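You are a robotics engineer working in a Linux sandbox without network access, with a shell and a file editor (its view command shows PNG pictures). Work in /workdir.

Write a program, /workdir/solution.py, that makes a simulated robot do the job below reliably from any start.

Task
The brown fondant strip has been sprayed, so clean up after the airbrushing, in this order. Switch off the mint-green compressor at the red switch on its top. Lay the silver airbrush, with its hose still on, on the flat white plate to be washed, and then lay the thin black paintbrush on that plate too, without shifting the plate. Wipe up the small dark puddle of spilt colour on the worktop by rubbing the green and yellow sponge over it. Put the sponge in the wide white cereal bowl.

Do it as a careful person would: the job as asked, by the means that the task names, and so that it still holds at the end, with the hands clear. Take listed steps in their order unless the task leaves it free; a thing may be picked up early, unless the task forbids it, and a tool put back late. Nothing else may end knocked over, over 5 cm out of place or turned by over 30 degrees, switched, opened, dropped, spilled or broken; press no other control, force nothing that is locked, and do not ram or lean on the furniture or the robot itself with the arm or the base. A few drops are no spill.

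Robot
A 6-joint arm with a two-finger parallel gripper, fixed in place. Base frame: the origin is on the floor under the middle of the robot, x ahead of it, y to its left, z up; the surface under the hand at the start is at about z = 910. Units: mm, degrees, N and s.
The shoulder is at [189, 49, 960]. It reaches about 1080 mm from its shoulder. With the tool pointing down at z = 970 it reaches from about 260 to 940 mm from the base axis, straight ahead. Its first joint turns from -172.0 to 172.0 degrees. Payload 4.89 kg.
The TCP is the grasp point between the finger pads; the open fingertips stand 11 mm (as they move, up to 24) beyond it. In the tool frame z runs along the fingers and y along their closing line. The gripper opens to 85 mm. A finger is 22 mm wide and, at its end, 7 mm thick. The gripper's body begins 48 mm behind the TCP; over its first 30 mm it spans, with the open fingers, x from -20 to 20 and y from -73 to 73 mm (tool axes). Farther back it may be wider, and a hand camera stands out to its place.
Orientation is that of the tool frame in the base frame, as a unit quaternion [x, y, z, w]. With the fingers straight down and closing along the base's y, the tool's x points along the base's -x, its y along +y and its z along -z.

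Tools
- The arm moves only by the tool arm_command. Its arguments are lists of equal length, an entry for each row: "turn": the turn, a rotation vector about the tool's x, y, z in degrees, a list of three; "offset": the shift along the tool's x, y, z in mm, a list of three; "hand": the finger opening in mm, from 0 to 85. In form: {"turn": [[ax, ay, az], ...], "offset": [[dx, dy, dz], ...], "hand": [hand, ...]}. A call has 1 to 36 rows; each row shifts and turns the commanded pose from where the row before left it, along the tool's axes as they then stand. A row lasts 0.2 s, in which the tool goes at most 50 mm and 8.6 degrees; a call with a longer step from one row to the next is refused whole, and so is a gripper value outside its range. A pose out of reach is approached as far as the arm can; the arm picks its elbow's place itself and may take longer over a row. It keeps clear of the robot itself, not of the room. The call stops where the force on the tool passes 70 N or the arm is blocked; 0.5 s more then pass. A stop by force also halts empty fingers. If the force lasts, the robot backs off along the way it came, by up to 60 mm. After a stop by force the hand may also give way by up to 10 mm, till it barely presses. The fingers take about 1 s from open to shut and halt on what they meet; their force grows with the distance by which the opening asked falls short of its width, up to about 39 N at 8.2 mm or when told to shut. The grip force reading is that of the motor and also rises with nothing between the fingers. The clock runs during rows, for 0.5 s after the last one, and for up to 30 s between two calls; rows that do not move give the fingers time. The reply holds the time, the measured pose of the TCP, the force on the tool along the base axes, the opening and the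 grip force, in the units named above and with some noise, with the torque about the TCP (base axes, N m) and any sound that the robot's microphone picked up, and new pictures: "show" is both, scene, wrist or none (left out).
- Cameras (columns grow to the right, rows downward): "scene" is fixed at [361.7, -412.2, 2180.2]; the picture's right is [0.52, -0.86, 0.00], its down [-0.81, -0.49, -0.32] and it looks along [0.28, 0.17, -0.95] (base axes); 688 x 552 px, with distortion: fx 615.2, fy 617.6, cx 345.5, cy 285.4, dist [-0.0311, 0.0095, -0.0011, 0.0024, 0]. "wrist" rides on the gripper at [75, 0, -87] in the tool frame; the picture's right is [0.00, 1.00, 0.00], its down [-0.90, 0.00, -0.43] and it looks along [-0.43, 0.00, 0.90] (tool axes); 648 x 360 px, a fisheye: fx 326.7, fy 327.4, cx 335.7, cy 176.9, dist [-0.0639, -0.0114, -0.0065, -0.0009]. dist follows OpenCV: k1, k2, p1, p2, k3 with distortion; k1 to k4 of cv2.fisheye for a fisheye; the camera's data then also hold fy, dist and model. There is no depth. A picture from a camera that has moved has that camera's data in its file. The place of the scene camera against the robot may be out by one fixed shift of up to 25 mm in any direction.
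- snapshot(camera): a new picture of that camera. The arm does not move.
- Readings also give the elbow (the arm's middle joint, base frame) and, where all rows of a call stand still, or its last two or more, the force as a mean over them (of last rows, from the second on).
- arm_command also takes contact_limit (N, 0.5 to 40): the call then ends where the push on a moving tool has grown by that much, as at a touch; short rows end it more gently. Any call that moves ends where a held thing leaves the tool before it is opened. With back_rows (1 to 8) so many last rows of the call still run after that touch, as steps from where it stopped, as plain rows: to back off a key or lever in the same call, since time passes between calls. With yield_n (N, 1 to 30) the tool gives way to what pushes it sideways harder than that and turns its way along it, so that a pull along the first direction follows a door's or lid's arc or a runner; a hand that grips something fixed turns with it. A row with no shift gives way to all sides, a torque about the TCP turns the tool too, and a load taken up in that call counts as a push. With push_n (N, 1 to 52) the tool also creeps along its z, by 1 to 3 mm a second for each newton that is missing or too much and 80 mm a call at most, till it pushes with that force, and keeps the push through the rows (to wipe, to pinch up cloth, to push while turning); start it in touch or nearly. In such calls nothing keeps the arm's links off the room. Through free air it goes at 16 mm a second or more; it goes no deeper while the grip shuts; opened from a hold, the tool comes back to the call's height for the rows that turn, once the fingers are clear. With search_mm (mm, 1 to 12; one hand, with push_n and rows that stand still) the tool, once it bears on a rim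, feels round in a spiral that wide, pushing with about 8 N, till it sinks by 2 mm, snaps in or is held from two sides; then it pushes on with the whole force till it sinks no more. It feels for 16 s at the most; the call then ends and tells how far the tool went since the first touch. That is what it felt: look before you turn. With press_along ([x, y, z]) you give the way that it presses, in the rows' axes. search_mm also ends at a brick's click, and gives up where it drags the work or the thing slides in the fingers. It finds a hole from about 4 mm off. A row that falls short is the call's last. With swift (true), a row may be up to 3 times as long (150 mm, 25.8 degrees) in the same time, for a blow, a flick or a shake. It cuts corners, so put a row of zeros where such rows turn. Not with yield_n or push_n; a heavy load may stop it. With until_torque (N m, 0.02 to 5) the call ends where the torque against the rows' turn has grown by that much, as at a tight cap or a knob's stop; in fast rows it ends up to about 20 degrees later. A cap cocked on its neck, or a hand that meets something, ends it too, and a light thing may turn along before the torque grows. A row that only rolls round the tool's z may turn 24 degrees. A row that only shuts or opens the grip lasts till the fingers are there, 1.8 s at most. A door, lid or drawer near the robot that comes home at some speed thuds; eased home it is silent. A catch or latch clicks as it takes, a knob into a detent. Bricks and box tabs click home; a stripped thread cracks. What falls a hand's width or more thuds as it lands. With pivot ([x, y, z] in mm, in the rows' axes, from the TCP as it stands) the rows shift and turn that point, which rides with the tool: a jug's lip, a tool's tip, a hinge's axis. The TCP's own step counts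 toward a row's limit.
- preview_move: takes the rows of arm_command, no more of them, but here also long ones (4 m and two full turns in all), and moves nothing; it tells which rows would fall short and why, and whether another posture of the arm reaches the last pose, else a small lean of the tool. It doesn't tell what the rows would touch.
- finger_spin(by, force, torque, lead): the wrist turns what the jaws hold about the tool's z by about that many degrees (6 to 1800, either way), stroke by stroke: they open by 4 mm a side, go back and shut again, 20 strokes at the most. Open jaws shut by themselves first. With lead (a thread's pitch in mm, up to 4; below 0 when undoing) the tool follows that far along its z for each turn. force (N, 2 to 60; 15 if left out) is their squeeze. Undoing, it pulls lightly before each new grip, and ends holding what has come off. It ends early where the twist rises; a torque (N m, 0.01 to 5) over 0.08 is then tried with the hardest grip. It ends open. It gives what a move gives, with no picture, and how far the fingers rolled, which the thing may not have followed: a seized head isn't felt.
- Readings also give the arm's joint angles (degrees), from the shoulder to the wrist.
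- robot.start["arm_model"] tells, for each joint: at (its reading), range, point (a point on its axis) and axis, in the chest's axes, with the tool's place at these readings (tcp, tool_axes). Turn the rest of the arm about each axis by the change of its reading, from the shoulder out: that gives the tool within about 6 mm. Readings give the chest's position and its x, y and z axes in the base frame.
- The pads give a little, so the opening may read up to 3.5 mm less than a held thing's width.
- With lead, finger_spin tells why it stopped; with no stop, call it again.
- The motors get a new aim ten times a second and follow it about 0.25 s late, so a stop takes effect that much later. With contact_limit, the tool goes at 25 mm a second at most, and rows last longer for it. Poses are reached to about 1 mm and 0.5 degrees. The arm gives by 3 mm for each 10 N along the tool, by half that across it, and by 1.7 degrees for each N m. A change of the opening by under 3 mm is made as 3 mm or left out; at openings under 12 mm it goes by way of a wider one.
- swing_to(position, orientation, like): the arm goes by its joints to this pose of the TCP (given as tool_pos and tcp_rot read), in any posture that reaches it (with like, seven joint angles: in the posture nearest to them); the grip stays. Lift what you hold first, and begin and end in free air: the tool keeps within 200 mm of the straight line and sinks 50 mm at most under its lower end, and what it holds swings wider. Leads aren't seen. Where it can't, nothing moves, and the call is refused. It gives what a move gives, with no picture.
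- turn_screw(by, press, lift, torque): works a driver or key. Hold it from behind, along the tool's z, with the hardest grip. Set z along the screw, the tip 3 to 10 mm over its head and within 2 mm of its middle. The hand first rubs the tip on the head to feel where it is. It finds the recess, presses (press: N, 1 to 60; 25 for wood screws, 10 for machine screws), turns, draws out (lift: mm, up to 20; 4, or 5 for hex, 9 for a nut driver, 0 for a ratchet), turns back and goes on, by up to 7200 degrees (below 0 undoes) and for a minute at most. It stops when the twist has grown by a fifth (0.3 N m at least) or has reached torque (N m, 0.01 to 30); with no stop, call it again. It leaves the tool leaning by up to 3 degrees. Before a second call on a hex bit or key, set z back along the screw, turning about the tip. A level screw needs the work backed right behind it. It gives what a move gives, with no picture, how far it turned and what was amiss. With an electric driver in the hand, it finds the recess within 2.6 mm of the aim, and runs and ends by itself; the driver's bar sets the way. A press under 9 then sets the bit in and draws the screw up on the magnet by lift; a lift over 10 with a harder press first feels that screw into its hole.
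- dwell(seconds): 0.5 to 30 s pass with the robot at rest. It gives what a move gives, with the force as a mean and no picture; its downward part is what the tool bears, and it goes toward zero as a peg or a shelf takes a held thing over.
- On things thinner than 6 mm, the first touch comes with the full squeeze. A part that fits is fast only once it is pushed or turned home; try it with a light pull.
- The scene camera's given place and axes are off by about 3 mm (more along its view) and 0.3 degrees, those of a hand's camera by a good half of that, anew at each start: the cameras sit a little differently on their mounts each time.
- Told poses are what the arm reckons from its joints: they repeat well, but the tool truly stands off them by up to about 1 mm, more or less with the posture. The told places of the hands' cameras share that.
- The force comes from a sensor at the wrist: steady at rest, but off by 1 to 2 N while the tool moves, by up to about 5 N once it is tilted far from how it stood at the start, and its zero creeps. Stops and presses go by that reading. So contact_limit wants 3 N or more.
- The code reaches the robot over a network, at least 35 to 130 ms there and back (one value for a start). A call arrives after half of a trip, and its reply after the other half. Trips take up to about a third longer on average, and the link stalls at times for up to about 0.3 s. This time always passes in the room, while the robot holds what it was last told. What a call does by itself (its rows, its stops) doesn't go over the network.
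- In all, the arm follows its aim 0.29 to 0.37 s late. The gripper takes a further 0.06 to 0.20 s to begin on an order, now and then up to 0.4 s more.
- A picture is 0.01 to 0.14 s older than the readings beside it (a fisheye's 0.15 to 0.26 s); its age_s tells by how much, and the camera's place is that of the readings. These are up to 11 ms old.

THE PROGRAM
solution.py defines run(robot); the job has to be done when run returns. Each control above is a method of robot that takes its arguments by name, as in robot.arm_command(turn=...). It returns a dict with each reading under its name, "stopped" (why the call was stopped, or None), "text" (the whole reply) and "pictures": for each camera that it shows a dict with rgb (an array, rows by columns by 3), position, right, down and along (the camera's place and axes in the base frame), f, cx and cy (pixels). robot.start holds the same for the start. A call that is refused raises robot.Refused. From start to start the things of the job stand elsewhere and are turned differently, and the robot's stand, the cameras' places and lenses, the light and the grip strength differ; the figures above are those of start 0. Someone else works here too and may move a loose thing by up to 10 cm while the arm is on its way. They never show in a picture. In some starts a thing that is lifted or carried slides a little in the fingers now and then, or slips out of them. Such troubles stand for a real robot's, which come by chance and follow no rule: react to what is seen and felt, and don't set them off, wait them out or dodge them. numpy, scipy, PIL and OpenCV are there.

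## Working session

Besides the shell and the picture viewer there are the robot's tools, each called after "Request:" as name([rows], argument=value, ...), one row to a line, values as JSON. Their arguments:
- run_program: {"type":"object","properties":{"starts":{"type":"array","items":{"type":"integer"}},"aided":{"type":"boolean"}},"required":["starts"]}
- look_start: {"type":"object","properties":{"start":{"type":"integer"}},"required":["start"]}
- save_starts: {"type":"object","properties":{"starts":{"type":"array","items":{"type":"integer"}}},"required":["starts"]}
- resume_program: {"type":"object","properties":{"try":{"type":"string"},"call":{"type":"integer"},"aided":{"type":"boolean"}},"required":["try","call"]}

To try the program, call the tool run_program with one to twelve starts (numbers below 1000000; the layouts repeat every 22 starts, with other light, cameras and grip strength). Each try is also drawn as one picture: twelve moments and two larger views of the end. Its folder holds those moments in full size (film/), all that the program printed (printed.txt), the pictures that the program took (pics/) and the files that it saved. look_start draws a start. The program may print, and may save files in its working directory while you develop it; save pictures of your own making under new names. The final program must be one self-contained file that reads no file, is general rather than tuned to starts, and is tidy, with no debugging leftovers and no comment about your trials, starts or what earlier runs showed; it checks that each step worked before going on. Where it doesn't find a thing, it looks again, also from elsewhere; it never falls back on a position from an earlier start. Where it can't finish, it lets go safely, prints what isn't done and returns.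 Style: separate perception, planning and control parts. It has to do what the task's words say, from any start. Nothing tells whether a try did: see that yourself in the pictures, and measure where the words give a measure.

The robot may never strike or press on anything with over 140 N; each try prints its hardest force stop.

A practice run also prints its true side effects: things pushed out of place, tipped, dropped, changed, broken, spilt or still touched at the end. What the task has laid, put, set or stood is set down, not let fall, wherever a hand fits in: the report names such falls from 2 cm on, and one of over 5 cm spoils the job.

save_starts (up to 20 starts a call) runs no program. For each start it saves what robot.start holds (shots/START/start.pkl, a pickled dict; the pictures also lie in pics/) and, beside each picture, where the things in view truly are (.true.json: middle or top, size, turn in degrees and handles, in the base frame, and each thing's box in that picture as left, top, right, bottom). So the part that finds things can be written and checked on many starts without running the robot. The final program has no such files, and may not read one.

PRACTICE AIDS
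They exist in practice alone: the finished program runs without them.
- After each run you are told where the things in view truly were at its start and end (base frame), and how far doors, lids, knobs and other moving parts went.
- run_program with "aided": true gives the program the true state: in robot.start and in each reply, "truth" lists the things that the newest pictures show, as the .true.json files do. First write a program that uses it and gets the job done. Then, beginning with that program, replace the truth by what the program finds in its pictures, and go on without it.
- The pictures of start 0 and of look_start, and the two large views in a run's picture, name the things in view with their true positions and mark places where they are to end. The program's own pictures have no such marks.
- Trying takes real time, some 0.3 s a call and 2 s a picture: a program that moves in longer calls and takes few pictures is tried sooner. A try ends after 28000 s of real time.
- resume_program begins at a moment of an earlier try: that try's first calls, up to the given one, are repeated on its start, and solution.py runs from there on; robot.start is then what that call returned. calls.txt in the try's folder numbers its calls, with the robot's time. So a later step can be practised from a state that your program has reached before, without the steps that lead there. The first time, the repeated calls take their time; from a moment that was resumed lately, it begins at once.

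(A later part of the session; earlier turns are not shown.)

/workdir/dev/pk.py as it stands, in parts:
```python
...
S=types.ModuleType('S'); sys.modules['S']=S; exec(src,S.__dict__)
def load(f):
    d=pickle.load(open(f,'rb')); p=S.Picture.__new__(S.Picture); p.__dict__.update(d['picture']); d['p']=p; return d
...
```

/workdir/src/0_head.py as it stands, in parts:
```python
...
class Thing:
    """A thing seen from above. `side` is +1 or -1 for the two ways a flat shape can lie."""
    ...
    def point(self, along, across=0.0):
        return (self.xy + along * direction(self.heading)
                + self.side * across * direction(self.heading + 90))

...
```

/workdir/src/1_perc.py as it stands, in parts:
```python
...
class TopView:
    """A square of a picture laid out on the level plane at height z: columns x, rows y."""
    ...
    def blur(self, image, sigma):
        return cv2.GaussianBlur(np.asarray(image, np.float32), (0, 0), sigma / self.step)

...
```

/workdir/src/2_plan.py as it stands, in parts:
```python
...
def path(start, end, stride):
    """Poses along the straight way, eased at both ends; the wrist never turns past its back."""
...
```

```bash
cd /workdir; cat src/2_plan.py; cat src/3_ctrl.py
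```

```text
# ======================================================================================
# Planning
# ======================================================================================

class Kinematics:
    """The arm's joints, from the model that the robot tells at the start."""

    def __init__(self, start):
        model = start["arm_model"]
        chest, origin = np.array(start["chest axes"], float), np.array(start["chest position"], float)
        self.moving = [i for i, (low, high) in enumerate(model["range"]) if high > low]
        self.zero = np.array(model["at"])[self.moving]
        self.ranges = np.array(model["range"])[self.moving]
        self.points = np.array(model["point"])[self.moving] @ chest + origin
        self.axes = np.array(model["axis"])[self.moving] @ chest
        self.axes /= np.linalg.norm(self.axes, axis=1, keepdims=True)
        self.tcp = np.array(model["tcp"]) @ chest + origin
        self.tool = Rotation.from_matrix((np.array(model["tool_axes"]) @ chest).T).as_matrix()

    def joints(self, reading):
        return np.array(reading["joint angles"], float)[self.moving]

    def forward(self, joints):
        """TCP, tool axes, and a point on and the direction of each joint's axis."""
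        turns = Rotation.from_rotvec(self.axes * np.radians(joints - self.zero)[:, None]).as_matrix()
        turn, shift, points, axes = np.eye(3), np.zeros(3), [], []
        for point, axis, own in zip(self.points, self.axes, turns):
            points.append(turn @ point + shift)
            axes.append(turn @ axis)
            shift = shift + turn @ (point - own @ point)
            turn = turn @ own
        return turn @ self.tcp + shift, turn @ self.tool, np.array(points), np.array(axes)

    def links(self, joints):
        """The arm as capsules (start, end, radius), from the base to the hand."""
        tcp, tool, points, axes = self.forward(joints)
        elbow = points[2] + axes[2] * ((points[1] - points[2]) @ axes[2])
        wrist = points[5] + axes[5] * ((points[4] - points[5]) @ axes[5])
        chain = [points[0], points[1], elbow, points[2], points[3], points[4], wrist, tcp - 60 * tool[:, 2], tcp]
        return list(zip(chain, chain[1:], (85, 80, 80, 65, 70, 70, 75, 70))) + [
            (chain[-2], tcp + tool @ (85, 0, -95), 35)]

    def reaches(self, pose):
        """Whether the arm takes this pose with its elbow up and room to spare in each joint."""
        joints = np.array([heading_of(pose.position) - 10, 30, 70, 100, 90, 0.0])
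        joints[5] = wrap(joints[0] - pose.heading)
        for _ in range(40):
            tcp, tool, points, axes = self.forward(joints)
            error = np.r_[pose.position - tcp, 300 * Rotation.from_matrix(pose.axes @ tool.T).as_rotvec()]
            if np.abs(error).max() < 0.2:
                joints[5] = wrap(joints[5])
                return bool(np.all(joints > self.ranges[:, 0] + 13) and np.all(joints < self.ranges[:, 1] - 20))
            jacobian = np.r_[np.cross(axes, tcp - points).T, 300 * axes.T]
            step = np.degrees(np.linalg.solve(jacobian.T @ jacobian + 25 * np.eye(6), jacobian.T @ error))
            joints += step * min(1.0, 20 / np.abs(step).max())
            joints[2] = max(joints[2], 1.0)
        return False


@dataclass(frozen=True)
class Pose:
    """A TCP pose. The fingers close level, across `heading`, and lean towards it by `lean`.

    The hand camera then looks along the heading.
    """
    position: np.ndarray
    heading: float
    lean: float = 0.0

    @property
    def axes(self):
        return Rotation.from_euler("ZY", (self.heading, 180 - self.lean), degrees=True).as_matrix()

    def moved(self, ahead=0.0, left=0.0, up=0.0):
        shift = ahead * direction(self.heading) + left * direction(self.heading + 90)
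        return replace(self, position=self.position + np.r_[shift, up])

    def at_height(self, z):
        return self.moved(up=z - self.position[2])


def fingertip_pose(xy, z, heading, lean, opening, bite=0.0):
    """The pose that has the fingers' lowest edge at height z.

    Over xy lies the middle of the pads' level cut `bite` above that edge.
    """
    sin, cos = np.sin(np.radians(lean)), np.cos(np.radians(lean))
    length = fingertip_length(opening)
    cut = (min(bite * cos / max(sin, 1e-6), FINGER_WIDTH * cos) - bite * sin / cos) / 2
    ahead = length * sin - FINGER_WIDTH / 2 * cos + cut
    return Pose(np.r_[xy - ahead * direction(heading), z + length * cos + FINGER_WIDTH / 2 * sin], heading, lean)


def path(start, end, stride):
    """Poses along the straight way, eased at both ends; the wrist never turns past its back."""
    bearings = heading_of(start.position), heading_of(end.position)
    turn = (wrap(end.heading - bearings[1]) - wrap(start.heading - bearings[0]) + wrap(bearings[1] - bearings[0]))
    shift, tilt = end.position - start.position, end.lean - start.lean
    count = int(np.ceil(max(np.linalg.norm(shift) / stride, np.hypot(turn, tilt) / min(8.0, 3 + stride / 8), 1)))
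    steps = np.ones(count) if count < 4 else np.r_[0.3, 0.7, np.ones(count - 2), 0.7, 0.3]
    return [Pose(start.position + shift * part, start.heading + turn * part, start.lean + tilt * part)
            for part in np.cumsum(steps) / steps.sum()]


def rubbing_path(middle, puddle, turns=4):
    """Loops that take the held sponge over all of the puddle's outline."""
    offsets = puddle.outline - middle.position[:2]
    spans = [np.abs(offsets @ direction(middle.heading + quarter)).max() for quarter in (0, 90)]
    along, across = (np.clip(span - size / 2 + 22, 18, 50) for span, size in zip(spans, SPONGE_SIZE))
    angles = np.linspace(0, 2 * np.pi * turns, 9 * turns + 1)[1:]
    growth = np.minimum(1, np.minimum(angles, angles[-1] - angles) / 2)
    return [middle.moved(along * size * np.cos(angle), across * size * np.sin(angle))
            for angle, size in zip(angles, growth)]


class Setback(Exception):
    """Something did not go as planned; the step may be tried again."""


class Planner:
    """Chooses hand poses that the arm can take."""

    def __init__(self, kinematics):
        self.kinematics = kinematics

    def first_in_reach(self, options, purpose):
        """The first option, a tuple of poses, that is wholly in reach."""
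        for poses in options:
            if all(self.kinematics.reaches(pose) for pose in poses):
                return poses
        raise Setback(f"no way to {purpose} is in reach")

    def look(self, xy, z, heading=None):
        """A pose at a clear height from which the camera sees a place as steeply as it can."""
        def options():
            headings = [heading_of(xy)] if heading is None else [heading, heading_of(xy)]
            for way in headings:
                for lean, rise in [(lean, 11) for lean in range(0, 41, 4)] + [(40, 5), (40, 0)]:
                    camera = Pose(np.zeros(3), way, lean).axes @ CAMERA_PLACE
                    back = (CLEAR_HEIGHT + camera[2] - z) * np.tan(np.radians(CAMERA_TILT + lean - rise))
                    yield (Pose(np.r_[xy - back * direction(way) - camera[:2], CLEAR_HEIGHT], way, lean),)
        return self.first_in_reach(options(), "look there")[0]

    def above(self, pose, z):
        """The pose raised to z, drawn in towards the robot as far as its reach demands."""
        inwards = np.r_[-direction(heading_of(pose.position)), 0]
        options = ((replace(pose, position=pose.at_height(z).position + back * inwards),) for back in range(0, 301, 20))
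        return self.first_in_reach(options, "raise the hand")[0]

    def lookouts(self, bearing):
        """High poses near the robot that uncover the worktop to both cameras by turns."""
        poses = [Pose(np.r_[radius * direction(bearing + swing), WORKTOP + height], bearing + swing, lean)
                 for swing, radius, height, lean in
                 ((15, 430, 340, 0), (-42, 430, 340, 0), (-35, 680, 270, 15), (0, 680, 290, 15), (-12, 380, 340, -12))]
        return [pose for pose in poses if self.kinematics.reaches(pose)]

    def press(self, switch, along):
        """The pose that has the shut fingers' lower edge on the rocker, `along` from its middle."""
        def options():
            for lean in range(16, 50, 2):
                pose = fingertip_pose(switch.point(along), ROCKER_TOP, switch.heading, lean, 0)
                yield pose, pose.moved(up=20)
        return self.first_in_reach(options(), "press the switch")[0]

    def airbrush_spot(self, plate, hose_anchor, side):
        """Where the airbrush is to lie: a little off the middle, its valve towards the anchor."""
        heading = heading_of(hose_anchor - plate.xy) + side * 90
        return Thing(Thing(plate.xy, heading, side=side).point(-AIRBRUSH_MIDDLE, -27), heading, side=side)

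    def move_airbrush(self, airbrush, rests_on, plate, hose_anchor):
        """Poses that take the airbrush by its handle and lay it level on the plate."""
        def options():
            spot = self.airbrush_spot(plate, hose_anchor, airbrush.side)
            for turn in (0, -20, 20, -45, 45):
                goal = self.airbrush_spot(plate, plate.xy + direction(spot.heading + turn - spot.side * 90), spot.side)
                for back in (0, 180):
                    for lean in range(20, 50, 2):
                        take = fingertip_pose(airbrush.point(AIRBRUSH_GRIP), rests_on, airbrush.heading + back,
                                              lean, SLIM_OPENING, 4)
                        lay = fingertip_pose(goal.point(AIRBRUSH_GRIP), PLATE_FLOOR, goal.heading + back, lean, 10, 4)
                        yield take, lay, lay.moved(up=CARRY_HEIGHT)
        return self.first_in_reach(options(), "move the airbrush")[:2]

    def move_paintbrush(self, brush, along, rests_on, spot):
        """Poses that take the paintbrush `along` from its middle and lay it level at the spot."""
        def nearest_first(thing):
            return sorted((0, 180), key=lambda back: abs(wrap(thing.heading + back - heading_of(thing.xy) + 10)))

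        def options():
            for lean in range(0, 41, 5):
                for back in nearest_first(brush):
                    take = fingertip_pose(brush.point(along), rests_on, brush.heading + back, lean, SLIM_OPENING, 4)
                    goal = Thing(spot.xy, spot.heading + nearest_first(spot)[0])
                    lay = fingertip_pose(goal.point(-along if back else along), PLATE_FLOOR, goal.heading, lean, 8, 4)
                    yield take, take.moved(-30, up=90), lay, lay.moved(10, up=CARRY_HEIGHT)
        take, _, lay, _ = self.first_in_reach(options(), "move the paintbrush")
        return take, lay

    def take_sponge(self, sponge, rests_on):
        """The pose that has the fingers either side of the sponge, clear of its underside."""
        headings = sorted((sponge.heading, sponge.heading + 180),
                          key=lambda heading: abs(wrap(heading - heading_of(sponge.xy) + 15)))
        options = ((fingertip_pose(sponge.xy, rests_on + SPONGE_CLEARANCE, heading, 0, SPONGE_SQUEEZE, 4),)
                   for heading in headings)
        return self.first_in_reach(options, "take the sponge")[0]

    def upright_over(self, xy, z, heading):
        """An upright pose over a place, turned as little from `heading` as the arm allows."""
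        options = ((Pose(np.r_[xy, z], heading + turn), Pose(np.r_[xy, z + 60], heading + turn))
                   for turn in (0, 30, -30, 60, -60, 90, -90))
        return self.first_in_reach(options, "get over that place")[0]


def paintbrush_spot(plate, airbrush):
    """Where the paintbrush is to lie: alongside the airbrush, just clear of its cup."""
    frame = Thing(plate.xy, airbrush.heading, side=airbrush.side)
    barrel = (airbrush.xy - plate.xy) @ (frame.point(0, 1) - plate.xy)
    return Thing(frame.point(0, np.clip(barrel + 47, 0, 50)), airbrush.heading)


def lies_on_plate(thing, ends, plate, margin):
    return all(distance(thing.point(end), plate.xy) < PLATE_RADIUS + margin for end in ends)


# ======================================================================================
# Control
# ======================================================================================

class Arm:
    """Moves the hand and keeps the robot's newest reading."""

    FAST, CARRY, SLOW, CREEP = 42.0, 22.0, 10.0, 2.0  # mm a row
    MOST_ROWS = 36

    def __init__(self, robot):
        self.robot = robot
        self.reading = robot.start
        self.opening = float(np.clip(self.reading["opening"], 0, FULL_OPENING))
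        self.held_width = None
        self.heard_click = False

    @property
    def pose(self):
        axes = Rotation.from_quat(self.reading["tcp_rot"]).as_matrix()
        heading = heading_of(axes[:, 1]) - 90
        lean = np.degrees(np.arctan2(axes[:2, 2] @ direction(heading), -axes[2, 2]))
        return Pose(np.array(self.reading["tool_pos"], float), heading, float(lean))

    def follow(self, poses, rest=0, show=None, **options):
        """Run through poses, a row each, then rest. Tells whether it got through unstopped."""
        position = np.array(self.reading["tool_pos"], float)
        axes = Rotation.from_quat(self.reading["tcp_rot"]).as_matrix()
        rows = []
        for pose in poses:
            rows.append((Rotation.from_matrix(axes.T @ pose.axes).as_rotvec(degrees=True).tolist(),
                         (axes.T @ (pose.position - position)).tolist()))
            position, axes = pose.position, pose.axes
        rows += [([0.0] * 3, [0.0] * 3)] * rest
        while rows:
            (turns, offsets), rows = zip(*rows[:self.MOST_ROWS]), rows[self.MOST_ROWS:]
            if show and not rows:
                options["show"] = show
            try:
                self.reading = self.robot.arm_command(turn=list(turns), offset=list(offsets),
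                                                      hand=[self.opening] * len(turns), **options)
            except self.robot.Refused as refusal:
                raise Setback(f"a move was refused: {refusal}") from None
            self.heard_click |= "click" in self.reading["text"]
            self.check_hold()
            if self.reading["stopped"]:
                return False
        return True

    def check_hold(self):
        if self.held_width is None:
            return
        if "left the tool" in (self.reading["stopped"] or "") or self.reading["opening"] < self.held_width - 4:
            self.held_width = None
            raise Setback("it slipped out of the fingers")

    def move(self, *goals, stride=FAST, show=None):
        """Go through free air by way of the goals, and settle at the last."""
        corners = (self.pose,) + goals
        poses = [pose for start, end in zip(corners, goals) for pose in path(start, end, stride)]
        if not self.follow(poses, rest=3 if show else 1, show=show):
            raise Setback("the arm was stopped on its way")
        if np.linalg.norm(self.pose.position - goals[-1].position) > 12:
            raise Setback("the arm fell short of its goal")

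    def touch_down(self, goal, overshoot=8.0, force=4.5, stride=CREEP):
        """Sink to where something bears on the hand; gives that height over the goal's.

        The force reading is noisy on the move, so a touch above the goal must be felt twice.
        """
        height = np.inf
        for _ in range(8):
            untouched = self.follow(path(self.pose, goal.moved(up=-overshoot), stride), contact_limit=force)
            last, height = height, self.pose.position[2] - goal.position[2]
            if untouched or height < 1.0 or abs(last - height) < 1.2:
                break
        return height

    def set_fingers(self, opening):
        self.held_width = None
        self.opening = float(opening)
        self.follow([], rest=2)

    def grip(self, opening, least, most):
        """Shut the fingers on a thing that should read between `least` and `most` wide."""
        self.set_fingers(opening)
        width = self.reading["opening"]
        if not least <= width <= most:
            raise Setback(f"the fingers closed to {width:.1f} mm")
        self.held_width = width

    def let_go(self):
        """Set down what is held where it is, and free the fingers."""
        if self.held_width is not None:
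            pose = self.pose
            floor = fingertip_pose(pose.position[:2], WORKTOP, pose.heading, pose.lean, self.held_width)
            with suppress(Setback):
                self.touch_down(pose.at_height(floor.position[2]))
        width = self.reading["opening"]
        self.set_fingers(SLIM_OPENING if width < SLIM_OPENING + 5 else FULL_OPENING)
```

```bash
cd /workdir; cat src/4_job.py; cat dev/make.sh; ls dev; cat dev/ev.py dev/pk.py dev/ed.py dev/sum.sh
```

```text
# ======================================================================================
# The job
# ======================================================================================

@dataclass(frozen=True)
class Kind:
    """How to find one of the things."""
    name: str
    find: object
    height: float      # of what the camera is aimed at
    sure: float        # score above which a find is believed anywhere
    least: float       # score above which it is believed where the thing is expected
    farthest: float    # from the robot


SWITCH = Kind("switch", find_switch, ROCKER_TOP, 0.4, 0.25, 1200)
PLATE = Kind("plate", find_plate, PLATE_RIM, 0.6, 0.33, 1100)
AIRBRUSH = Kind("airbrush", find_airbrush, WORKTOP + 6, 0.58, 0.47, 1200)
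PAINTBRUSH = Kind("paintbrush", find_paintbrush, WORKTOP + 4, 0.75, 0.58, 1080)
PUDDLE = Kind("puddle", find_puddle, WORKTOP, 0.8, 0.35, 950)
SPONGE = Kind("sponge", find_sponge, WORKTOP + 30, 0.6, 0.35, 950)
BOWL = Kind("bowl", find_bowl, BOWL_RIM, 0.6, 0.3, 950)


class Scout:
    """Takes the cameras to where they are needed and keeps track of the things."""

    STRAY = 350.0  # how far from its last sure place a thing is sought

    def __init__(self, arm, planner):
        self.arm, self.planner = arm, planner
        self.shifts, self.pictured = [], None
        self.bearing = heading_of(arm.pose.position)
        self.known, self.confirmed = {}, set()

    def wrist(self):
        """The hand camera's newest picture; open, empty fingers also help to calibrate it."""
        reading = self.arm.reading
        if reading is not self.pictured and len(self.shifts) < 5 and reading["opening"] > FULL_OPENING - 2:
            shift = wrist_camera_shift(reading)
            if shift is not None:
                self.shifts.append(shift)
        self.pictured = reading
        shift = np.median(self.shifts, axis=0) if self.shifts else np.zeros(3)
        return wrist_picture(reading, shift, holds_sponge=(self.arm.held_width or 0) > SLIM_OPENING)

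    def scene(self):
        kinematics, reading = self.planner.kinematics, self.arm.reading
        return scene_picture(reading, kinematics.links(kinematics.joints(reading)))

    def find(self, kind, picture, near=None, reach=170.0, **options):
        """Finds of a kind in a picture, the best first: near a place, or anywhere in range."""
        if near is None:
            near, reach = np.array([500.0, 0.0]), 800.0
        return [thing for thing in kind.find(picture, near, reach, **options)
                if 250 < np.linalg.norm(thing.xy) < kind.farthest and distance(thing.xy, near) < 1.3 * reach]

    def support(self, kind, xy):
        """Height of what a loose thing at this place lies on."""
        dish, radius, floor = (BOWL, 45, BOWL_SEAT) if kind is SPONGE else (PLATE, PLATE_RADIUS, PLATE_FLOOR)
        return floor if dish in self.known and distance(xy, self.known[dish].xy) < radius else WORKTOP

    def spot(self, kind, near, reach=170.0):
        """The thing as the hand camera's newest picture shows it near a place, or None."""
        options = {"rests_on": self.support(kind, near)} if kind in (AIRBRUSH, PAINTBRUSH, SPONGE) else {}
        found = [thing for thing in self.find(kind, self.wrist(), near, reach, **options) if thing.score > kind.least]
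        return max(found, key=lambda thing: thing.score - distance(thing.xy, near) / 1000, default=None)

    def take_stock(self):
        """Note where things seem to be from the start's pictures."""
        self.wrist()
        scene = self.scene()
        for kind in (SWITCH, PLATE, AIRBRUSH, PAINTBRUSH, PUDDLE, SPONGE, BOWL):
            found = self.find(kind, scene)
            if found and found[0].score > kind.sure:
                self.known[kind] = found[0]
        if SWITCH in self.known:
            self.bearing = heading_of(self.known[SWITCH].xy)

    def travel(self, goal, show="wrist"):
        """Take the empty hand to a high pose. Long ways lead by the robot's side of the worktop."""
        arm, vias = self.arm, []
        if arm.pose.position[2] < CLEAR_HEIGHT - 20:
            arm.move(self.planner.above(arm.pose, CLEAR_HEIGHT - 15))
        start = arm.pose
        if distance(start.position, goal.position) > 350:
            middle = (start.position + goal.position) / 2
            radius = np.clip(np.linalg.norm(middle[:2]), 400, 700)
            height = max(middle[2], CLEAR_HEIGHT + 40)
            vias = [Pose(np.r_[radius * direction(heading_of(middle)), height], heading_of(middle),
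                         (start.lean + goal.lean) / 2)]
        arm.opening = FULL_OPENING
        arm.move(*vias, goal, show=show)

    def inspect(self, kind, guess, asides):
        """Look closely at where a thing is thought to be; gives what is seen there, or None."""
        def look(thing, aside):
            aim = thing.xy + aside * direction(heading_of(thing.xy) + 90)
            self.travel(self.planner.look(aim, kind.height, thing.heading if kind is SWITCH else None))
            return self.spot(kind, thing.xy)

        for aside in asides:
            seen = look(guess, aside)
            if seen and distance(seen.xy, guess.xy) > 45:
                seen = look(seen, aside)
            if seen:
                return seen
        return None

    def guesses(self, kind):
        """Places where a thing may be, and whether it is expected there; the likeliest first."""
        last, doubtful = self.known.get(kind), []
        if last:
            yield last, True
        near, reach = (last.xy, self.STRAY) if kind in self.confirmed else (None, None)
        for lookout in self.planner.lookouts(self.bearing):
            self.travel(lookout, show="both")
            for thing in best_first(self.find(kind, self.scene(), near, reach) + self.find(kind, self.wrist(), near, reach)):
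                if thing.score > kind.sure:
                    yield thing, True
                elif thing.score > kind.least:
                    doubtful.append(thing)
        for thing in best_first(doubtful)[:4]:
            yield thing, False

    def locate(self, kind):
        """Find a thing for certain: where it was last, else from lookouts round the worktop."""
        visited = []
        for guess, expected in self.guesses(kind):
            if any(distance(guess.xy, place) < 40 for place in visited):
                continue
            visited.append(guess.xy)
            seen = self.inspect(kind, guess, (0, -90, 90) if expected else (0,))
            if seen and (seen.score > kind.sure or expected and distance(seen.xy, guess.xy) < 60):
                self.known[kind] = seen
                self.confirmed.add(kind)
                return seen
        raise Setback(f"the {kind.name} is not to be seen")


class Job:
    """The steps of the job; each tells whether its end is seen to hold."""

    TRIES = 7

    def __init__(self, robot):
        self.arm = Arm(robot)
        self.planner = Planner(Kinematics(robot.start))
        self.scout = Scout(self.arm, self.planner)
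        self.known = self.scout.known
        self.hose_anchor = None

    def close_in(self, kind, plan, hover, opening, last_look):
        """Bring the fingers just over a thing, looking on the way that it has not been moved.

        `plan(thing)` gives poses, the first of them the grasp; the last plan is returned.
        """
        arm, scout, thing, doubted = self.arm, self.scout, self.known[kind], False
        for _ in range(6):
            arm.opening = FULL_OPENING
            arm.move(plan(thing)[0].moved(-hover[0], up=hover[1]), show="wrist")
            seen = scout.spot(kind, thing.xy, 120)
            if seen is None:
                raise Setback(f"the {kind.name} is no longer there")
            stayed, thing = thing.agrees(seen, 22, 15), seen
            self.known[kind] = thing
            if stayed:
                poses = plan(thing)
                arm.opening = opening
                arm.move(poses[0].moved(-8 * np.sin(np.radians(poses[0].lean)), up=last_look + 18),
                         poses[0].moved(up=last_look), stride=arm.SLOW, show="wrist")
                seen = scout.spot(kind, thing.xy, 60)
                if doubted or seen and thing.agrees(seen, 22, 7):
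                    return poses
            doubted = stayed
        raise Setback(f"the {kind.name} does not stay in one place")

    def pinch(self, kind, take, least, most):
        """Feel for the surface with the fingers astride a slim thing, and grip it."""
        arm = self.arm
        on_plate = self.scout.support(kind, self.known[kind].xy) > WORKTOP
        if arm.touch_down(take) > (12 if on_plate else 5.5):
            raise Setback("the fingers came down on something")
        arm.move(arm.pose.moved(up=1.0))
        arm.grip(0, least, most)

    @contextmanager
    def carrying(self, kind):
        """However a carry ends, the thing is next sought under the hand."""
        try:
            yield
        finally:
            self.known[kind] = replace(self.known[kind], xy=self.arm.pose.position[:2])

    def hover_over(self, dish, goal, up):
        """Carry the held thing to `up` over a goal in the plate or bowl, which may have been moved.

        Gives the goal, shifted along with it.
        """
        arm = self.arm
        for _ in range(4):
            believed, seen = self.known[dish].xy, None
            for ahead, left, higher in ((0, 0, 0), (35, 0, 5), (0, -90, 10), (0, 90, 10), (-70, 0, 10)):
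                view = goal.moved(ahead, left, up + higher)
                if seen is None and (higher == 0 or self.planner.kinematics.reaches(view)):
                    arm.move(view, stride=arm.CARRY, show="wrist")
                    seen = self.scout.spot(dish, believed, 130)
            if seen is None:
                raise Setback(f"the {dish.name} is no longer there")
            self.known[dish] = seen
            goal = replace(goal, position=goal.position + np.r_[seen.xy - believed, 0])
            if distance(seen.xy, believed) < 12:
                break
        arm.move(goal.moved(up=up), stride=arm.CARRY)
        return goal

    def set_down(self, dish, goal, up, feels_right):
        """Lower the held thing till the dish bears it. An unexpected height calls for a new look."""
        arm = self.arm
        for tries_left in (2, 1, 0):
            goal = self.hover_over(dish, goal, up)
            height = arm.touch_down(goal, overshoot=2 - feels_right[0], force=4.0)
            if feels_right[0] < height < feels_right[1] or not tries_left:
                return
            arm.move(goal.moved(up=up), stride=arm.SLOW)

    def lay_on_plate(self, lay):
        arm = self.arm
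        self.set_down(PLATE, lay, CARRY_HEIGHT - (PLATE_FLOOR - WORKTOP), (-6, 9))
        arm.set_fingers(SLIM_OPENING - 4)
        arm.move(arm.pose.moved(up=22), stride=arm.SLOW / 2)

    def seen_on_plate(self, kind, ends, margin):
        """Look at the plate; tells whether the thing lies on it from end to end."""
        plate = self.scout.locate(PLATE)
        seen = self.scout.spot(kind, plate.xy, 110)
        if seen:
            self.known[kind] = seen
        return seen is not None and lies_on_plate(seen, ends, plate, margin)

    def fetch(self, kind, ends, margin):
        """Locate a tool; tells whether it has still to be laid on the plate."""
        tool = self.scout.locate(kind)
        return self.scout.support(kind, tool.xy) == WORKTOP or not lies_on_plate(tool, ends, self.known[PLATE], margin)

    def switch_off(self):
        arm, scout = self.arm, self.scout
        switch = scout.locate(SWITCH)
        scout.bearing, lookout = heading_of(switch.xy), arm.pose
        for along in (-7.5, -10.0, -5.0):
            press = self.planner.press(switch, along)
            arm.opening, arm.heard_click = 0.0, False
            arm.move(press.moved(-15, up=45), press.moved(up=14), stride=arm.SLOW)
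            arm.set_fingers(0)
            for force in (4.5, 6.0, 10.0, 14.0):
                if not arm.heard_click:
                    arm.follow(path(arm.pose, press.moved(up=-7), arm.CREEP), contact_limit=force)
            arm.move(press.moved(-15, up=45), stride=arm.SLOW)
            arm.opening = FULL_OPENING
            arm.move(lookout, stride=arm.CARRY, show="wrist")
            glow = lamp_glow(scout.wrist(), switch)
            if arm.heard_click if glow is None else glow < 1.3:
                return True
        return False

    def lay_airbrush(self):
        arm, scout = self.arm, self.scout
        plate = scout.locate(PLATE)
        if not self.fetch(AIRBRUSH, AIRBRUSH_ENDS, 0):
            return True
        if self.hose_anchor is None:
            self.hose_anchor = self.known[AIRBRUSH].point(0, -110)

        def plan(seen):
            return self.planner.move_airbrush(seen, scout.support(AIRBRUSH, seen.xy), plate, self.hose_anchor)
        take, lay = self.close_in(AIRBRUSH, plan, (55, 80), SLIM_OPENING, 22)
        self.pinch(AIRBRUSH, take, 7.5, 14.0)
        with self.carrying(AIRBRUSH):
            held, side = arm.pose, self.known[AIRBRUSH].side
            arm.move(held.moved(-8, -3 * side, 10), held.moved(-35, -6 * side, CARRY_HEIGHT), stride=arm.SLOW)
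            self.lay_on_plate(lay)
        return self.seen_on_plate(AIRBRUSH, AIRBRUSH_ENDS, 0)

    def lay_paintbrush(self):
        arm, scout = self.arm, self.scout
        if not self.fetch(PAINTBRUSH, PAINTBRUSH_ENDS, 8):
            return True
        spot = paintbrush_spot(self.known[PLATE], self.known[AIRBRUSH])

        def plan(seen):
            rests_on = scout.support(PAINTBRUSH, seen.xy)
            return self.planner.move_paintbrush(seen, free_grip(scout.wrist(), seen, rests_on), rests_on, spot)
        take, lay = self.close_in(PAINTBRUSH, plan, (30, 90), SLIM_OPENING, 18)
        self.pinch(PAINTBRUSH, take, 6.0, 11.0)
        with self.carrying(PAINTBRUSH):
            arm.move(arm.pose.moved(up=CARRY_HEIGHT), stride=arm.SLOW)
            self.lay_on_plate(lay)
        return self.seen_on_plate(PAINTBRUSH, PAINTBRUSH_ENDS, 8)

    def take_sponge(self):
        arm, scout = self.arm, self.scout
        scout.locate(SPONGE)

        def plan(seen):
            return (self.planner.take_sponge(seen, scout.support(SPONGE, seen.xy)),)
        take, = self.close_in(SPONGE, plan, (10, 100), FULL_OPENING, 36)
        if arm.touch_down(take, overshoot=0, force=6.0, stride=4.0) > 5:
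            raise Setback("the fingers came down on something")
        arm.grip(SPONGE_SQUEEZE, SPONGE_SQUEEZE + 0.7, SPONGE_SIZE[1] + 5)

    def rub(self, stain):
        """Rub the held sponge over a stain and look from the side; gives what is left, or None."""
        arm = self.arm
        down = self.planner.upright_over(stain.xy, SPONGE_LEVEL, arm.pose.heading)
        lifted = max(arm.pose.position[2], SPONGE_LEVEL + CARRY_HEIGHT)
        arm.move(arm.pose.at_height(lifted), down.at_height(lifted), down.moved(up=12), stride=arm.CARRY)
        arm.touch_down(down.moved(up=4), force=3.5)
        arm.follow(rubbing_path(down.at_height(arm.pose.position[2]), stain), push_n=7)
        side = np.sign((self.known[BOWL].xy - stain.xy) @ direction(down.heading + 90))
        arm.move(down.moved(up=70), down.moved(0, 150 * side, 80), stride=arm.CARRY, show="wrist")
        puddle = self.known[PUDDLE]
        left = self.scout.find(PUDDLE, self.scout.wrist(), puddle.xy, 70, least_area=120)
        return next((rest for rest in left if distance(rest.xy, puddle.xy) < 50), None)

    def wipe(self):
        for kind in (PUDDLE, BOWL):
            if kind not in self.scout.confirmed:
                self.scout.locate(kind)
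        self.take_sponge()
        stain = self.known[PUDDLE]
        with self.carrying(SPONGE):
            for _ in range(4):
                stain = self.rub(stain)
                if stain is None:
                    return True
        return False

    def stow_sponge(self):
        arm, scout = self.arm, self.scout
        if arm.held_width is None:
            scout.locate(BOWL)
            self.take_sponge()
        with self.carrying(SPONGE):
            over = BOWL_RIM + 14 - BOWL_SEAT
            goal = self.planner.upright_over(self.known[BOWL].xy, SPONGE_LEVEL + BOWL_SEAT - WORKTOP - 4, arm.pose.heading)
            arm.move(arm.pose.at_height(goal.position[2] + over), stride=arm.CARRY)
            self.set_down(BOWL, goal, over, (-9, 14))
            seated = arm.pose
            for _ in range(3):
                arm.set_fingers(FULL_OPENING)
                arm.move(seated.moved(up=over), stride=arm.SLOW)
                bowl = scout.locate(BOWL)
                if not sponge_at_fingers(scout.wrist(), arm.reading):
                    break
                arm.move(seated.moved(up=over), stride=arm.CARRY)
                arm.touch_down(seated, overshoot=0, force=6.0, stride=4.0)
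                arm.set_fingers(SPONGE_SQUEEZE)
        sponge = scout.spot(SPONGE, bowl.xy, 60)
        return sponge is not None and distance(sponge.xy, bowl.xy) < 35

    def complete(self, step):
        for _ in range(self.TRIES):
            try:
                if step():
                    return True
            except Setback as setback:
                print(f"{step.__name__}: {setback}")
            with suppress(Setback):
                self.arm.let_go()
        return False

    def run(self):
        steps = [("switch the compressor off", self.switch_off),
                 ("lay the airbrush on the plate", self.lay_airbrush),
                 ("lay the paintbrush on the plate", self.lay_paintbrush),
                 ("wipe up the puddle", self.wipe),
                 ("put the sponge in the bowl", self.stow_sponge)]
        self.scout.take_stock()
        while steps and self.complete(steps[0][1]):
            steps.pop(0)
        with suppress(Setback):
            self.scout.travel(self.planner.lookouts(self.scout.bearing)[0], show=None)
        print("Not done: " + "; ".join(name for name, _ in steps) if steps else "All done.")


def run(robot):
    Job(robot).run()
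#!/bin/sh
cd /workdir; cat src/[0-4]_*.py > solution.py; [ "$1" = final ] || cat dev/tail.py >> solution.py; python3 -m py_compile solution.py && wc -l solution.py
base.py
c1.py
c2.py
c3.py
c4.py
ed.py
ev.py
ex1.py
ex2.py
ex3.py
geo.py
k1.py
kin.py
make.sh
mont.py
o1.py
o2.py
pk.py
sheet.py
sum.sh
t1.py
t2.py
tail.py
# offline evaluation on the finds saved in runs: ev.py kind [glob...] ; prints the bad cases
import sys,glob,numpy as np,time
sys.path.insert(0,'/workdir/dev')
from pk import S,load
from multiprocessing import Pool
NAMES={'switch':'compressor switch','plate':'side plate','airbrush':'airbrush','paintbrush':'fine paintbrush','sponge':'sponge','bowl':'small bowl'}
kind=sys.argv[1]
def one(f):
    d=load(f); p=d['p']
    if not(d['kind']==kind or d['kind']=='plate' and kind=='airbrush' and p.position[2]>1150) or not p.fisheye or d['near'] is None or NAMES[kind] not in d['truth']: return
    t=d['truth'][NAMES[kind]]; c3=np.array(t.get('centre',t.get('top'))); c=c3[:2]
    if kind=='airbrush': c=S.Thing(c,t['yaw']+12).point(-14,5.5)
    if S.distance(c,d['near'])>125 or c3[2]>945 and 'brush' in kind: return
    o=dict(d['o'])
    if kind in('airbrush','paintbrush'): o['rests_on']=min(max(c3[2]-7,910),922)
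    r=getattr(S,'find_'+kind)(p,d['near'],d['reach'],**o)
    def ok(x):
        if kind=='airbrush': return S.distance(x.xy,c)<14 and abs(S.wrap(x.heading-t['yaw']-14.6))<10
        if kind=='paintbrush': return S.distance(x.xy,c)<40 and abs(S.wrap(x.heading-t['yaw'],180))<10
        return S.distance(x.xy,c)<14
    g=[x for x in r if ok(x)]; b=[x for x in r if not ok(x)]
    e=(0,0,0)
    if g:
        x=g[0]; e=((x.xy-c)@S.direction(x.heading),(x.xy-c)@S.direction(x.heading+90),S.wrap(x.heading-t.get('yaw',0)-(14.6 if kind=='airbrush' else 0),180) if 'brush' in kind else 0)
    return f[5:],g[0].score if g else 0,b[0].score if b else 0,e,c3[2],p.position[2]
if __name__=='__main__':
    fs=sorted(f for g in (sys.argv[3:] or ['*']) for f in glob.glob(f'runs/{g}/f*.pkl'))
    res=[r for r in Pool(8).map(one,fs) if r]
    n=int(sys.argv[2])
    print(len(res),'true pct',np.percentile([r[1] for r in res],[0,5,25,50,100]).round(2),'false max',np.percentile([r[2] for r in res],[50,90,100]).round(2),'err mean/sd',np.mean([r[3] for r in res if r[1]],0).round(1),np.std([r[3] for r in res if r[1]],0).round(1))
    for r in sorted(res,key=lambda r:r[1]-r[2])[:n]: print(r[0],'%.2f %.2f'%r[1:3],np.round(r[3],1),r[4],round(r[5]))
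import sys,pickle,cv2,numpy as np
# usage: pk.py out cols scale pkl...  -> montage of pictures with hidden parts tinted and finds marked
sys.path.insert(0,'/workdir')
src=''.join(open(f'/workdir/src/{f}').read() for f in ('0_head.py','1_perc.py','2_plan.py'))
import types
S=types.ModuleType('S'); sys.modules['S']=S; exec(src,S.__dict__)
def load(f):
    d=pickle.load(open(f,'rb')); p=S.Picture.__new__(S.Picture); p.__dict__.update(d['picture']); d['p']=p; return d
if __name__=='__main__':
    out,cols,sc=sys.argv[1],int(sys.argv[2]),float(sys.argv[3]); ims=[]
    for f in sys.argv[4:]:
        d=load(f); p=d['p']; im=p.rgb[...,::-1].copy()
        cs,_=cv2.findContours(255-p.clear,cv2.RETR_LIST,cv2.CHAIN_APPROX_SIMPLE); cv2.drawContours(im,cs,-1,(255,0,255),1)
        z={'switch':998,'plate':930,'bowl':978,'sponge':939}.get(d['kind'],914)
        for r in d['res'][:3]:
            q=p.project(np.array([np.r_[r['xy'],z]]))[0]; cv2.circle(im,tuple(q.astype(int).tolist()),3,(0,255,255),1); cv2.putText(im,'%.2f'%r['score'],tuple((q+6).astype(int).tolist()),0,.4,(0,255,255),1)
        if d['near'] is not None:
            q=p.project(np.array([np.r_[d['near'],z]]))[0]; cv2.drawMarker(im,tuple(q.astype(int).tolist()),(0,0,255),0,6,1)
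        cv2.putText(im,f.split('runs/')[-1]+' '+d['kind'],(5,14),0,.45,(255,255,255),1)
        ims.append(cv2.resize(im,None,fx=sc,fy=sc,interpolation=cv2.INTER_CUBIC if sc>1 else cv2.INTER_AREA))
    H=max(i.shape[0] for i in ims); W=max(i.shape[1] for i in ims); rows=-(-len(ims)//cols); M=np.zeros((H*rows,W*cols,3),np.uint8)
    for k,i in enumerate(ims): M[k//cols*H:k//cols*H+i.shape[0],k%cols*W:k%cols*W+i.shape[1]]=i
    cv2.imwrite(out,M)
class Ed:
    def __init__(s,f): s.f='/workdir/src/'+f; s.s=open(s.f).read()
    def rep(s,a,b):
        assert s.s.count(a)==1,(a,s.s.count(a)); s.s=s.s.replace(a,b); s.save()
    def between(s,a,b,new):
        i=s.s.index(a); j=s.s.index(b,i) if b else len(s.s); s.s=s.s[:i]+new+s.s[j:]; s.save()
    def save(s): open(s.f,'w').write(s.s)
#!/bin/sh
# brief digest of the logs of one run number
for d in /workdir/runs/$1_*; do echo "== $(basename $d)"; grep -E "PRINT|CABINET|out of reach|TRUTH .*(plate|bowl)|\[\] *$" $d/log.txt | grep -v "least_area" | grep -v "^0.0" | cut -c1-150 | head -${2:-14}; done
```

```bash
cd /workdir; cat dev/tail.py; python3 dev/pk.py view/a.png 2 1.2 runs/011_start8/f017.pkl runs/011_start8/f018.pkl runs/011_start8/f019.pkl runs/011_start8/f020.pkl; head -c 5000 runs/011_start8/log.txt
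```

```text
# ---- development logging (not part of the final program) ----
import pickle as _pk
_log=open('log.txt','w'); _n=[0]
_NAMES={'switch':'compressor switch','plate':'side plate','airbrush':'airbrush','paintbrush':'fine paintbrush','sponge':'sponge','bowl':'small bowl'}
_T={}
def _say(*a): print(*a,file=_log,flush=True)
def _note(r):
    for t in r.get('truth') or []:
        if t['name'] in _NAMES.values():
            c=np.array(t.get('centre',t.get('top'))); o=_T.get(t['name'])
            if o is not None and np.linalg.norm(c-np.array(o.get('centre',o.get('top'))))>2.5: _say('   TRUTH',r['t'],t['name'],c,t.get('yaw'),t.get('tilt'),'tcp',r['tool_pos'])
            _T[t['name']]=t
_find=Scout.find
def _f(self,kind,picture,near=None,reach=170.,**o):
    r=_find(self,kind,picture,near,reach,**o); _n[0]+=1; e=''; t=_T.get(_NAMES.get(kind.name)); _note(self.arm.reading); t=_T.get(_NAMES.get(kind.name))
    if r and t:
        c=np.array(t.get('centre',t.get('top')))[:2]; h=r[0].heading; dh=0
        if kind is AIRBRUSH: c=Thing(c,t['yaw']+12).point(-14,5.5); dh=wrap(h-t['yaw']-14.6,180)
        if kind is PAINTBRUSH: dh=wrap(h-t['yaw'],180)
        d=r[0].xy-c; e=f'err {d@direction(h):.1f} {d@direction(h+90):.1f} {dh:.1f}'
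    _say(f'{self.arm.reading["t"]} #{_n[0]} find',kind.name,'W' if picture.fisheye else 'S',o or '',[(x.xy.round().astype(int).tolist(),round(x.heading),round(float(x.score),2)) for x in r[:3]],e)
    _pk.dump(dict(kind=kind.name,picture=picture.__dict__,near=near,reach=reach,o=o,truth=dict(_T),t=self.arm.reading['t'],res=[x.__dict__ for x in r]),open(f'f{_n[0]:03d}.pkl','wb'))
    return r
Scout.find=_f
_J=[]; _ji=Job.__init__
def _j(self,robot): _ji(self,robot); _J.append(self)
Job.__init__=_j
_minc=[25]
def _cab(r):
    j=_J[0]; sw=j.known.get(SWITCH)
    if sw is None: return
    K=j.planner.kinematics; c=1e9
    for a,b,rad in K.links(K.joints(r)):
        for p in np.linspace(a,b,5):
            x=(p[:2]-sw.xy)@direction(sw.heading); c=min(c,np.hypot(max(-185-x,0),max(1432-p[2],0))-rad)
    if c<_minc[0]: _minc[0]=c; _say('   CABINET',round(c),r['t'],r['tool_pos'])
_follow=Arm.follow
def _fo(self,poses,rest=0,show=None,**o):
    try: return _follow(self,poses,rest,show,**o)
    finally:
        r=self.reading; _note(r); _cab(r); x=[l[:90] for l in r['text'].split('\n') if l.startswith(('heard','out of','stopped'))]
        if o or x or not poses: _say(r['t'],'cmd',o or '',r['tool_pos'],'lean',round(self.pose.lean),'F',r['ft_force'],'open',r['opening'],r['gripper_force'],[l[:50] for l in x] or '')
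Arm.follow=_fo
_td=Arm.touch_down
def _t(self,*a,**k):
    r=_td(self,*a,**k); _say('   touch',None if r is None else round(r,1)); return r
Arm.touch_down=_t
_lg=lamp_glow
def lamp_glow(*a):
    r=_lg(*a); _say('   glow',r); return r
_print=print
def print(*a,**k):
    _print(*a,**k)
    if 'file' not in k: _print('PRINT',*a,file=_log,flush=True)
0.0 #1 find switch S  [([1032, 42], 0, 0.69)] err -18.5 -2.1 0.0
0.0 #2 find plate S  [([758, -348], 0, 0.99)] err -15.6 1.5 0.0
0.0 #3 find airbrush S  [([828, -554], -66, 0.7), ([983, 371], -166, 0.41), ([820, -535], 112, 0.36)] err -7.3 -10.6 -0.1
0.0 #4 find paintbrush S  [([402, -548], -28, 0.79), ([400, -549], -27, 0.77), ([428, -563], -27, 0.77)] err -10.4 -1.3 -1.0
0.0 #5 find puddle S  [([445, -251], 100, 1.0)] 
0.0 #6 find sponge S  [([448, -113], 88, 0.97), ([448, -113], 88, 0.48)] err -2.0 12.3 0.0
0.0 #7 find bowl S  [([475, 114], 0, 1.0)] err -13.2 -3.1 0.0
   CABINET 18 8.5 [985.7, 41.4, 1125.1]
8.5 #8 find switch W  [([1050, 44], 2, 0.67)] err -1.2 -0.2 0.0
13.6 cmd  [1040.4, 43.4, 1038.1] lean 28 F [-0.7, 1.0, 0.2] open 0.0 23.8 
16.5 cmd {'contact_limit': 4.5} [1040.2, 43.4, 1025.2] lean 28 F [-0.5, 1.3, 0.8] open 0.0 21.3 ['heard: click', 'stopped in row 12: the force on the tool changed b']
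   CABINET 18 21.4 [986.0, 41.8, 1125.2]
   glow 1.0361953973770142
26.5 #9 find plate W  [([774, -349], 0, 0.97)] err 0.2 -0.1 0.0
29.4 #10 find airbrush W {'rests_on': 910.0} [([847, -559], -68, 0.76), ([944, -656], -69, 0.39), ([839, -538], 112, 0.36)] err 4.4 4.8 -1.3
32.4 #11 find airbrush W {'rests_on': 910.0} [([846, -559], -67, 0.79), ([838, -540], 112, 0.39), ([867, -609], 114, 0.32)] err 3.9 3.9 -0.8
36.3 #12 find airbrush W {'rests_on': 910.0} [([847, -558], -66, 0.81), ([838, -539], 112, 0.36), ([872, -610], 120, 0.34)] err 3.7 5.1 0.7
40.1 cmd {'contact_limit': 4.5} [853.7, -576.8, 936.9] lean 26 F [-0.4, 0.0, 0.9] open 28.0 0.2 ['stopped in row 15: the force on the tool changed b']
41.7 cmd {'contact_limit': 4.5} [853.6, -576.7, 936.9] lean 26 F [0.0, -0.4, 1.3] open 28.0 0.1 ['stopped in row 5: the force on the tool changed by']
   touch 1.3
44.7 cmd  [853.7, -576.7, 937.8] lean 26 F [0.2, -0.4, 0.7] open 10.4 30.6 
   TRUTH 47.4 airbrush [ 822. -543.  961.] -82.0 87 tcp [834.4, -547.4, 982.7]
   TRUTH 49.1 airbrush [ 819. -520.  918.] -71.0 87 tcp [810.1, -474.9, 983.0]
49.1 cmd  [810.1, -474.9, 983.0] lean 26 F [-0.4, 0.2, 0.0] open 0.0 24.0 ['stopped in row 6: the held thing left the tool; th']
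PRINT lay_airbrush: it slipped out of the fingers
50.9 cmd  [810.0, -474.8, 983.0] lean 26 F [-0.3, -0.2, 0.3] open 28.0 0.1 
55.5 #13 find plate W  [([774, -349], 0, 0.89)] err 0.4 -0.2 0.0
57.5 #14 find airbrush W {'rests_on': 910.0} [([824, -508], -57, 0.74), ([820, -481], 63, 0.32), ([795, -464], -56, 0.32)] err 6.5 4.9 -0.3
60.2 #15 find airbrush W {'rests_on': 910.0} [([824, -508], -57, 0.78), ([819, -483], 62, 0.36), ([788, -470], 58, 0.32)] err 6.9 4.6 -0.3
63.9 #16 find airbrush W {'rests_on': 910.0} [([824, -508], -56, 0.79), ([812, -489], 122, 0.33)] err 6.3 4.6 -0.1
67.8 cmd {'contact_limit': 4.5} [835.1, -526.3, 936.9] lean 20 F [-0.4, -0.4, 1.0] open 28.0 0.5 ['stopped in row 16: the force on the tool changed b']
69.3 cmd {'contact_limit': 4.5} [835.1, -526.1, 936.9] lean 20 F [-0.1, -0.3, 1.3] open 28.0 0.5 ['stopped in row 5: the force on the tool changed by']
   touch 1.4
72.1 cmd  [835.0, -526.0, 937.6] lean 20 F [-0.1, -0.4, 0.6] open 10.4 30.7 
   TRUTH 74.8 airbrush [ 795. -495.  963.] -71.0 87 tcp [811.1, -500.5, 982.7]
   TRUTH 76.8 airbrush [ 792. -462.  930.] -48.0 77 tcp [792.8, -430.3, 981.3]
76.8 cmd  [792.8, -430.3, 981.3] lean 20 F [0.1, 0.1, 0.4] open 0.0 25.2 ['stopped in row 7: the held thing left the tool; th']
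PRINT lay_airbrush: it slipped out of the fingers
78.6 cmd  [792.8, -430.3, 981.3] lean 20 F [-0.3, 0.6, -0.1] open 28.0 0.1 
82.6 #17 find plate W  [([774, -349], 0, 0.85)] err -0.2 0.4 0.0
84.3 #18 find airbrush W {'rests_on': 919.0} [([747, -502], -75, 0.31)] err 41.0 -49.4 -41.9
86.5 #19 find airbrush W {'rests_on': 919.0} [] 
89.4 #20 find airbrush W {'rests_on': 919.0} [([632, -537], -71, 0.33)] err 33.6 -171.9 -37.6
94.9 #21 find airbrush S  [([787, -821], 178, 0.33), ([600, -318], -118, 0.3)] err -19.4 371.5 30.9
94.9 #22 find airbrush W  [] 
99.5 #23 find airbrush S  [([787, -821], 178, 0.33)] err -17.7 371.6 31.1
99.5 #24 find airbrush W  [] 
103.1 #25 find airbrush S  [([787, -821], 178, 0.33)] err -19.1 371.5 30.9
103.1 #26 find airbrush W  [([554, -477], -144, 0.34), ([755, -506], -83, 0.31), ([578, -519], -158, 0.3)] err 201.9 -113.4 69.7
107.6 #27 find airbrush S  [([787, -821], 178, 0.33), ([639, -226], 163, 0.31), ([599, -319], -118, 0.3)] err -17.7 371.6 31.1
107.6 #28 find airbrush W  [([1022, -43], -176, 0.31), ([645, -156], 96, 0.31)] err -267.9 -387.7 37.7
111.5 #29 find airbrush S  [([787, -821], 178, 0.33)] err -17.7 371.6 31.1
111.5 #30 find airbrush W  [] 
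PRINT lay_airbrush: the airbrush is not to be seen
113.0 cmd  [375.0, -65.0, 1250.3] lean -12 F [0.6, -0.2, 0.5] open 84.8 0.1 
117.9 #31 find plate W  [([774, -349], 0, 0.83)] err 0.2 -0.0 0.0
119.9 #32 find airbrush W {'rests_on': 919.0} [([747, -502], -75, 0.31)] err 41.1 -49.2 -41.9
122.0 #33 find airbrush W {'rests_on': 919.0} [] 
125.0 #34 find airbrush W {'rests_on': 9
```

View /workdir/view/a.png

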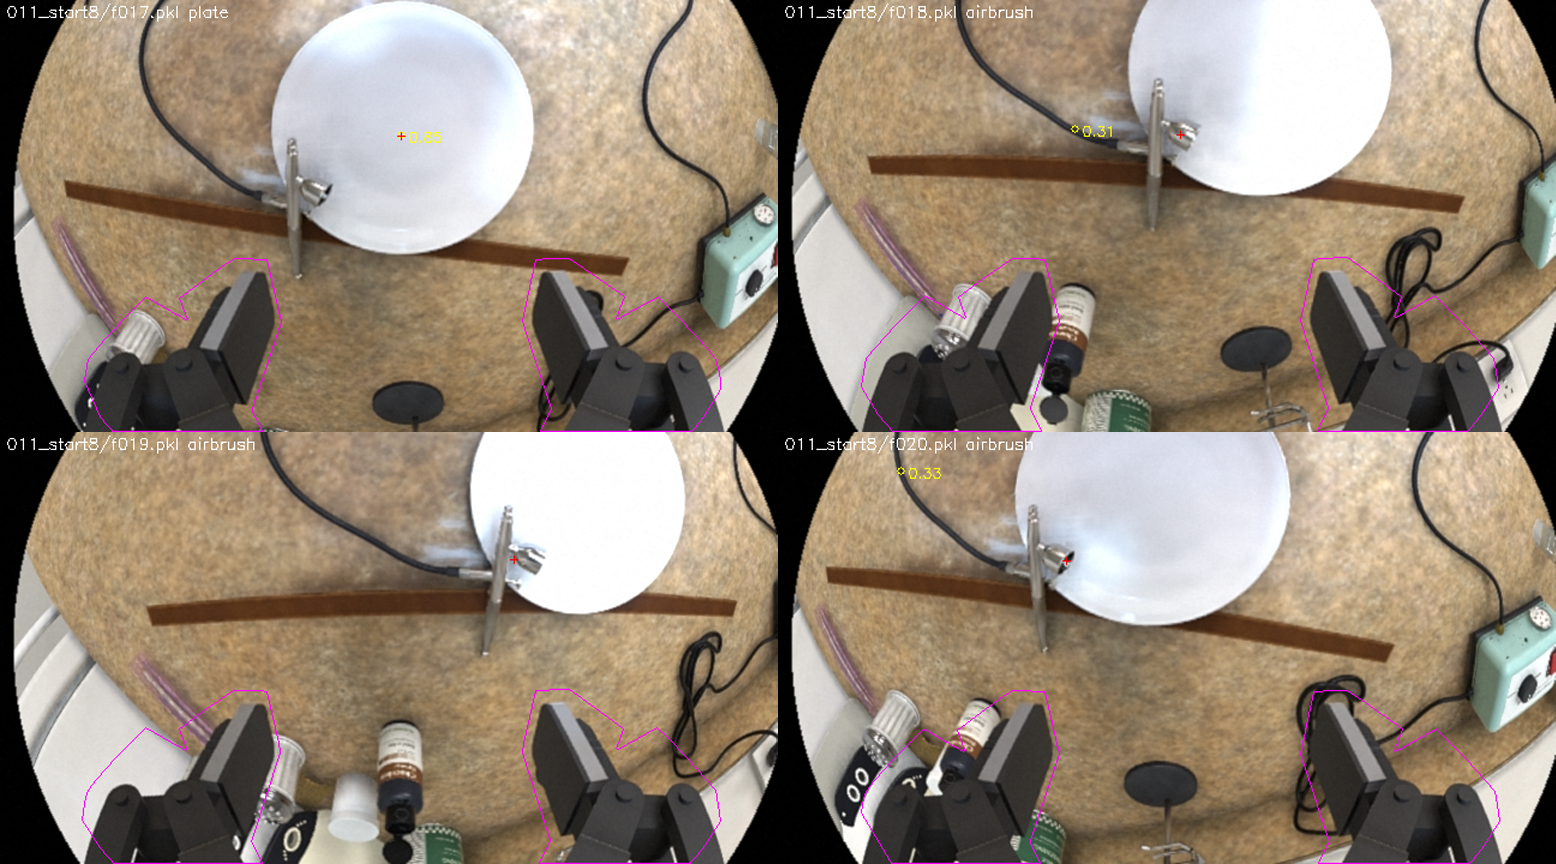

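```bash
cd /workdir; cat > dev/a1.py <<'E'
import sys,numpy as np,cv2
sys.path.insert(0,'/workdir/dev')
from pk import S,load
ims=[]
for f in sys.argv[1:]:
    d=load(f); p=d['p']; t=d['truth']['airbrush']; c3=np.array(t['centre']); c=S.Thing(c3[:2],t['yaw']+12).point(-14,5.5)
    v=S.TopView(p,c,110,c3[2]-1,0.6)
    rgb=np.dstack([v.blue,v.green,v.red]).clip(0,255).astype(np.uint8)
    L=np.log(v.grey); ch=[v.blur(L,0.9),v.blur(v.coolness,1.2)*1.5]
    J=np.zeros(L.shape+(3,),np.float32)
    for x in ch:
        gy,gx=np.gradient(x,v.step); J+=np.dstack([gx*gx-gy*gy,2*gx*gy,gx*gx+gy*gy])
    m=np.sqrt(J[...,2]); ang=np.arctan2(J[...,1],J[...,0])
    hsv=np.dstack([(ang+np.pi)/2/np.pi*179,np.full_like(m,255),np.clip(m/0.1,0,1)*255]).astype(np.uint8)
    co=np.clip((v.coolness+0.8)*255,0,255).astype(np.uint8)
    th=S.Thing(c,t['yaw']+14.6)
    for a,b in [(0,0),(-60,0),(86,0),(0,-40),(-25,23)]:
        q=(th.point(a,b)-v.origin)/v.step; cv2.circle(rgb,tuple(q.astype(int).tolist()),2,(0,0,255),-1)
    ims.append(np.vstack([rgb,cv2.cvtColor(co,8),cv2.cvtColor(hsv,cv2.COLOR_HSV2BGR)]))
cv2.imwrite('view/a.png',np.hstack(ims))
E
python3 dev/a1.py runs/011_start8/f018.pkl runs/011_start8/f020.pkl runs/011_start8/f011.pkl  runs/011_start7/f011.pkl
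```

```text
(no output)
```

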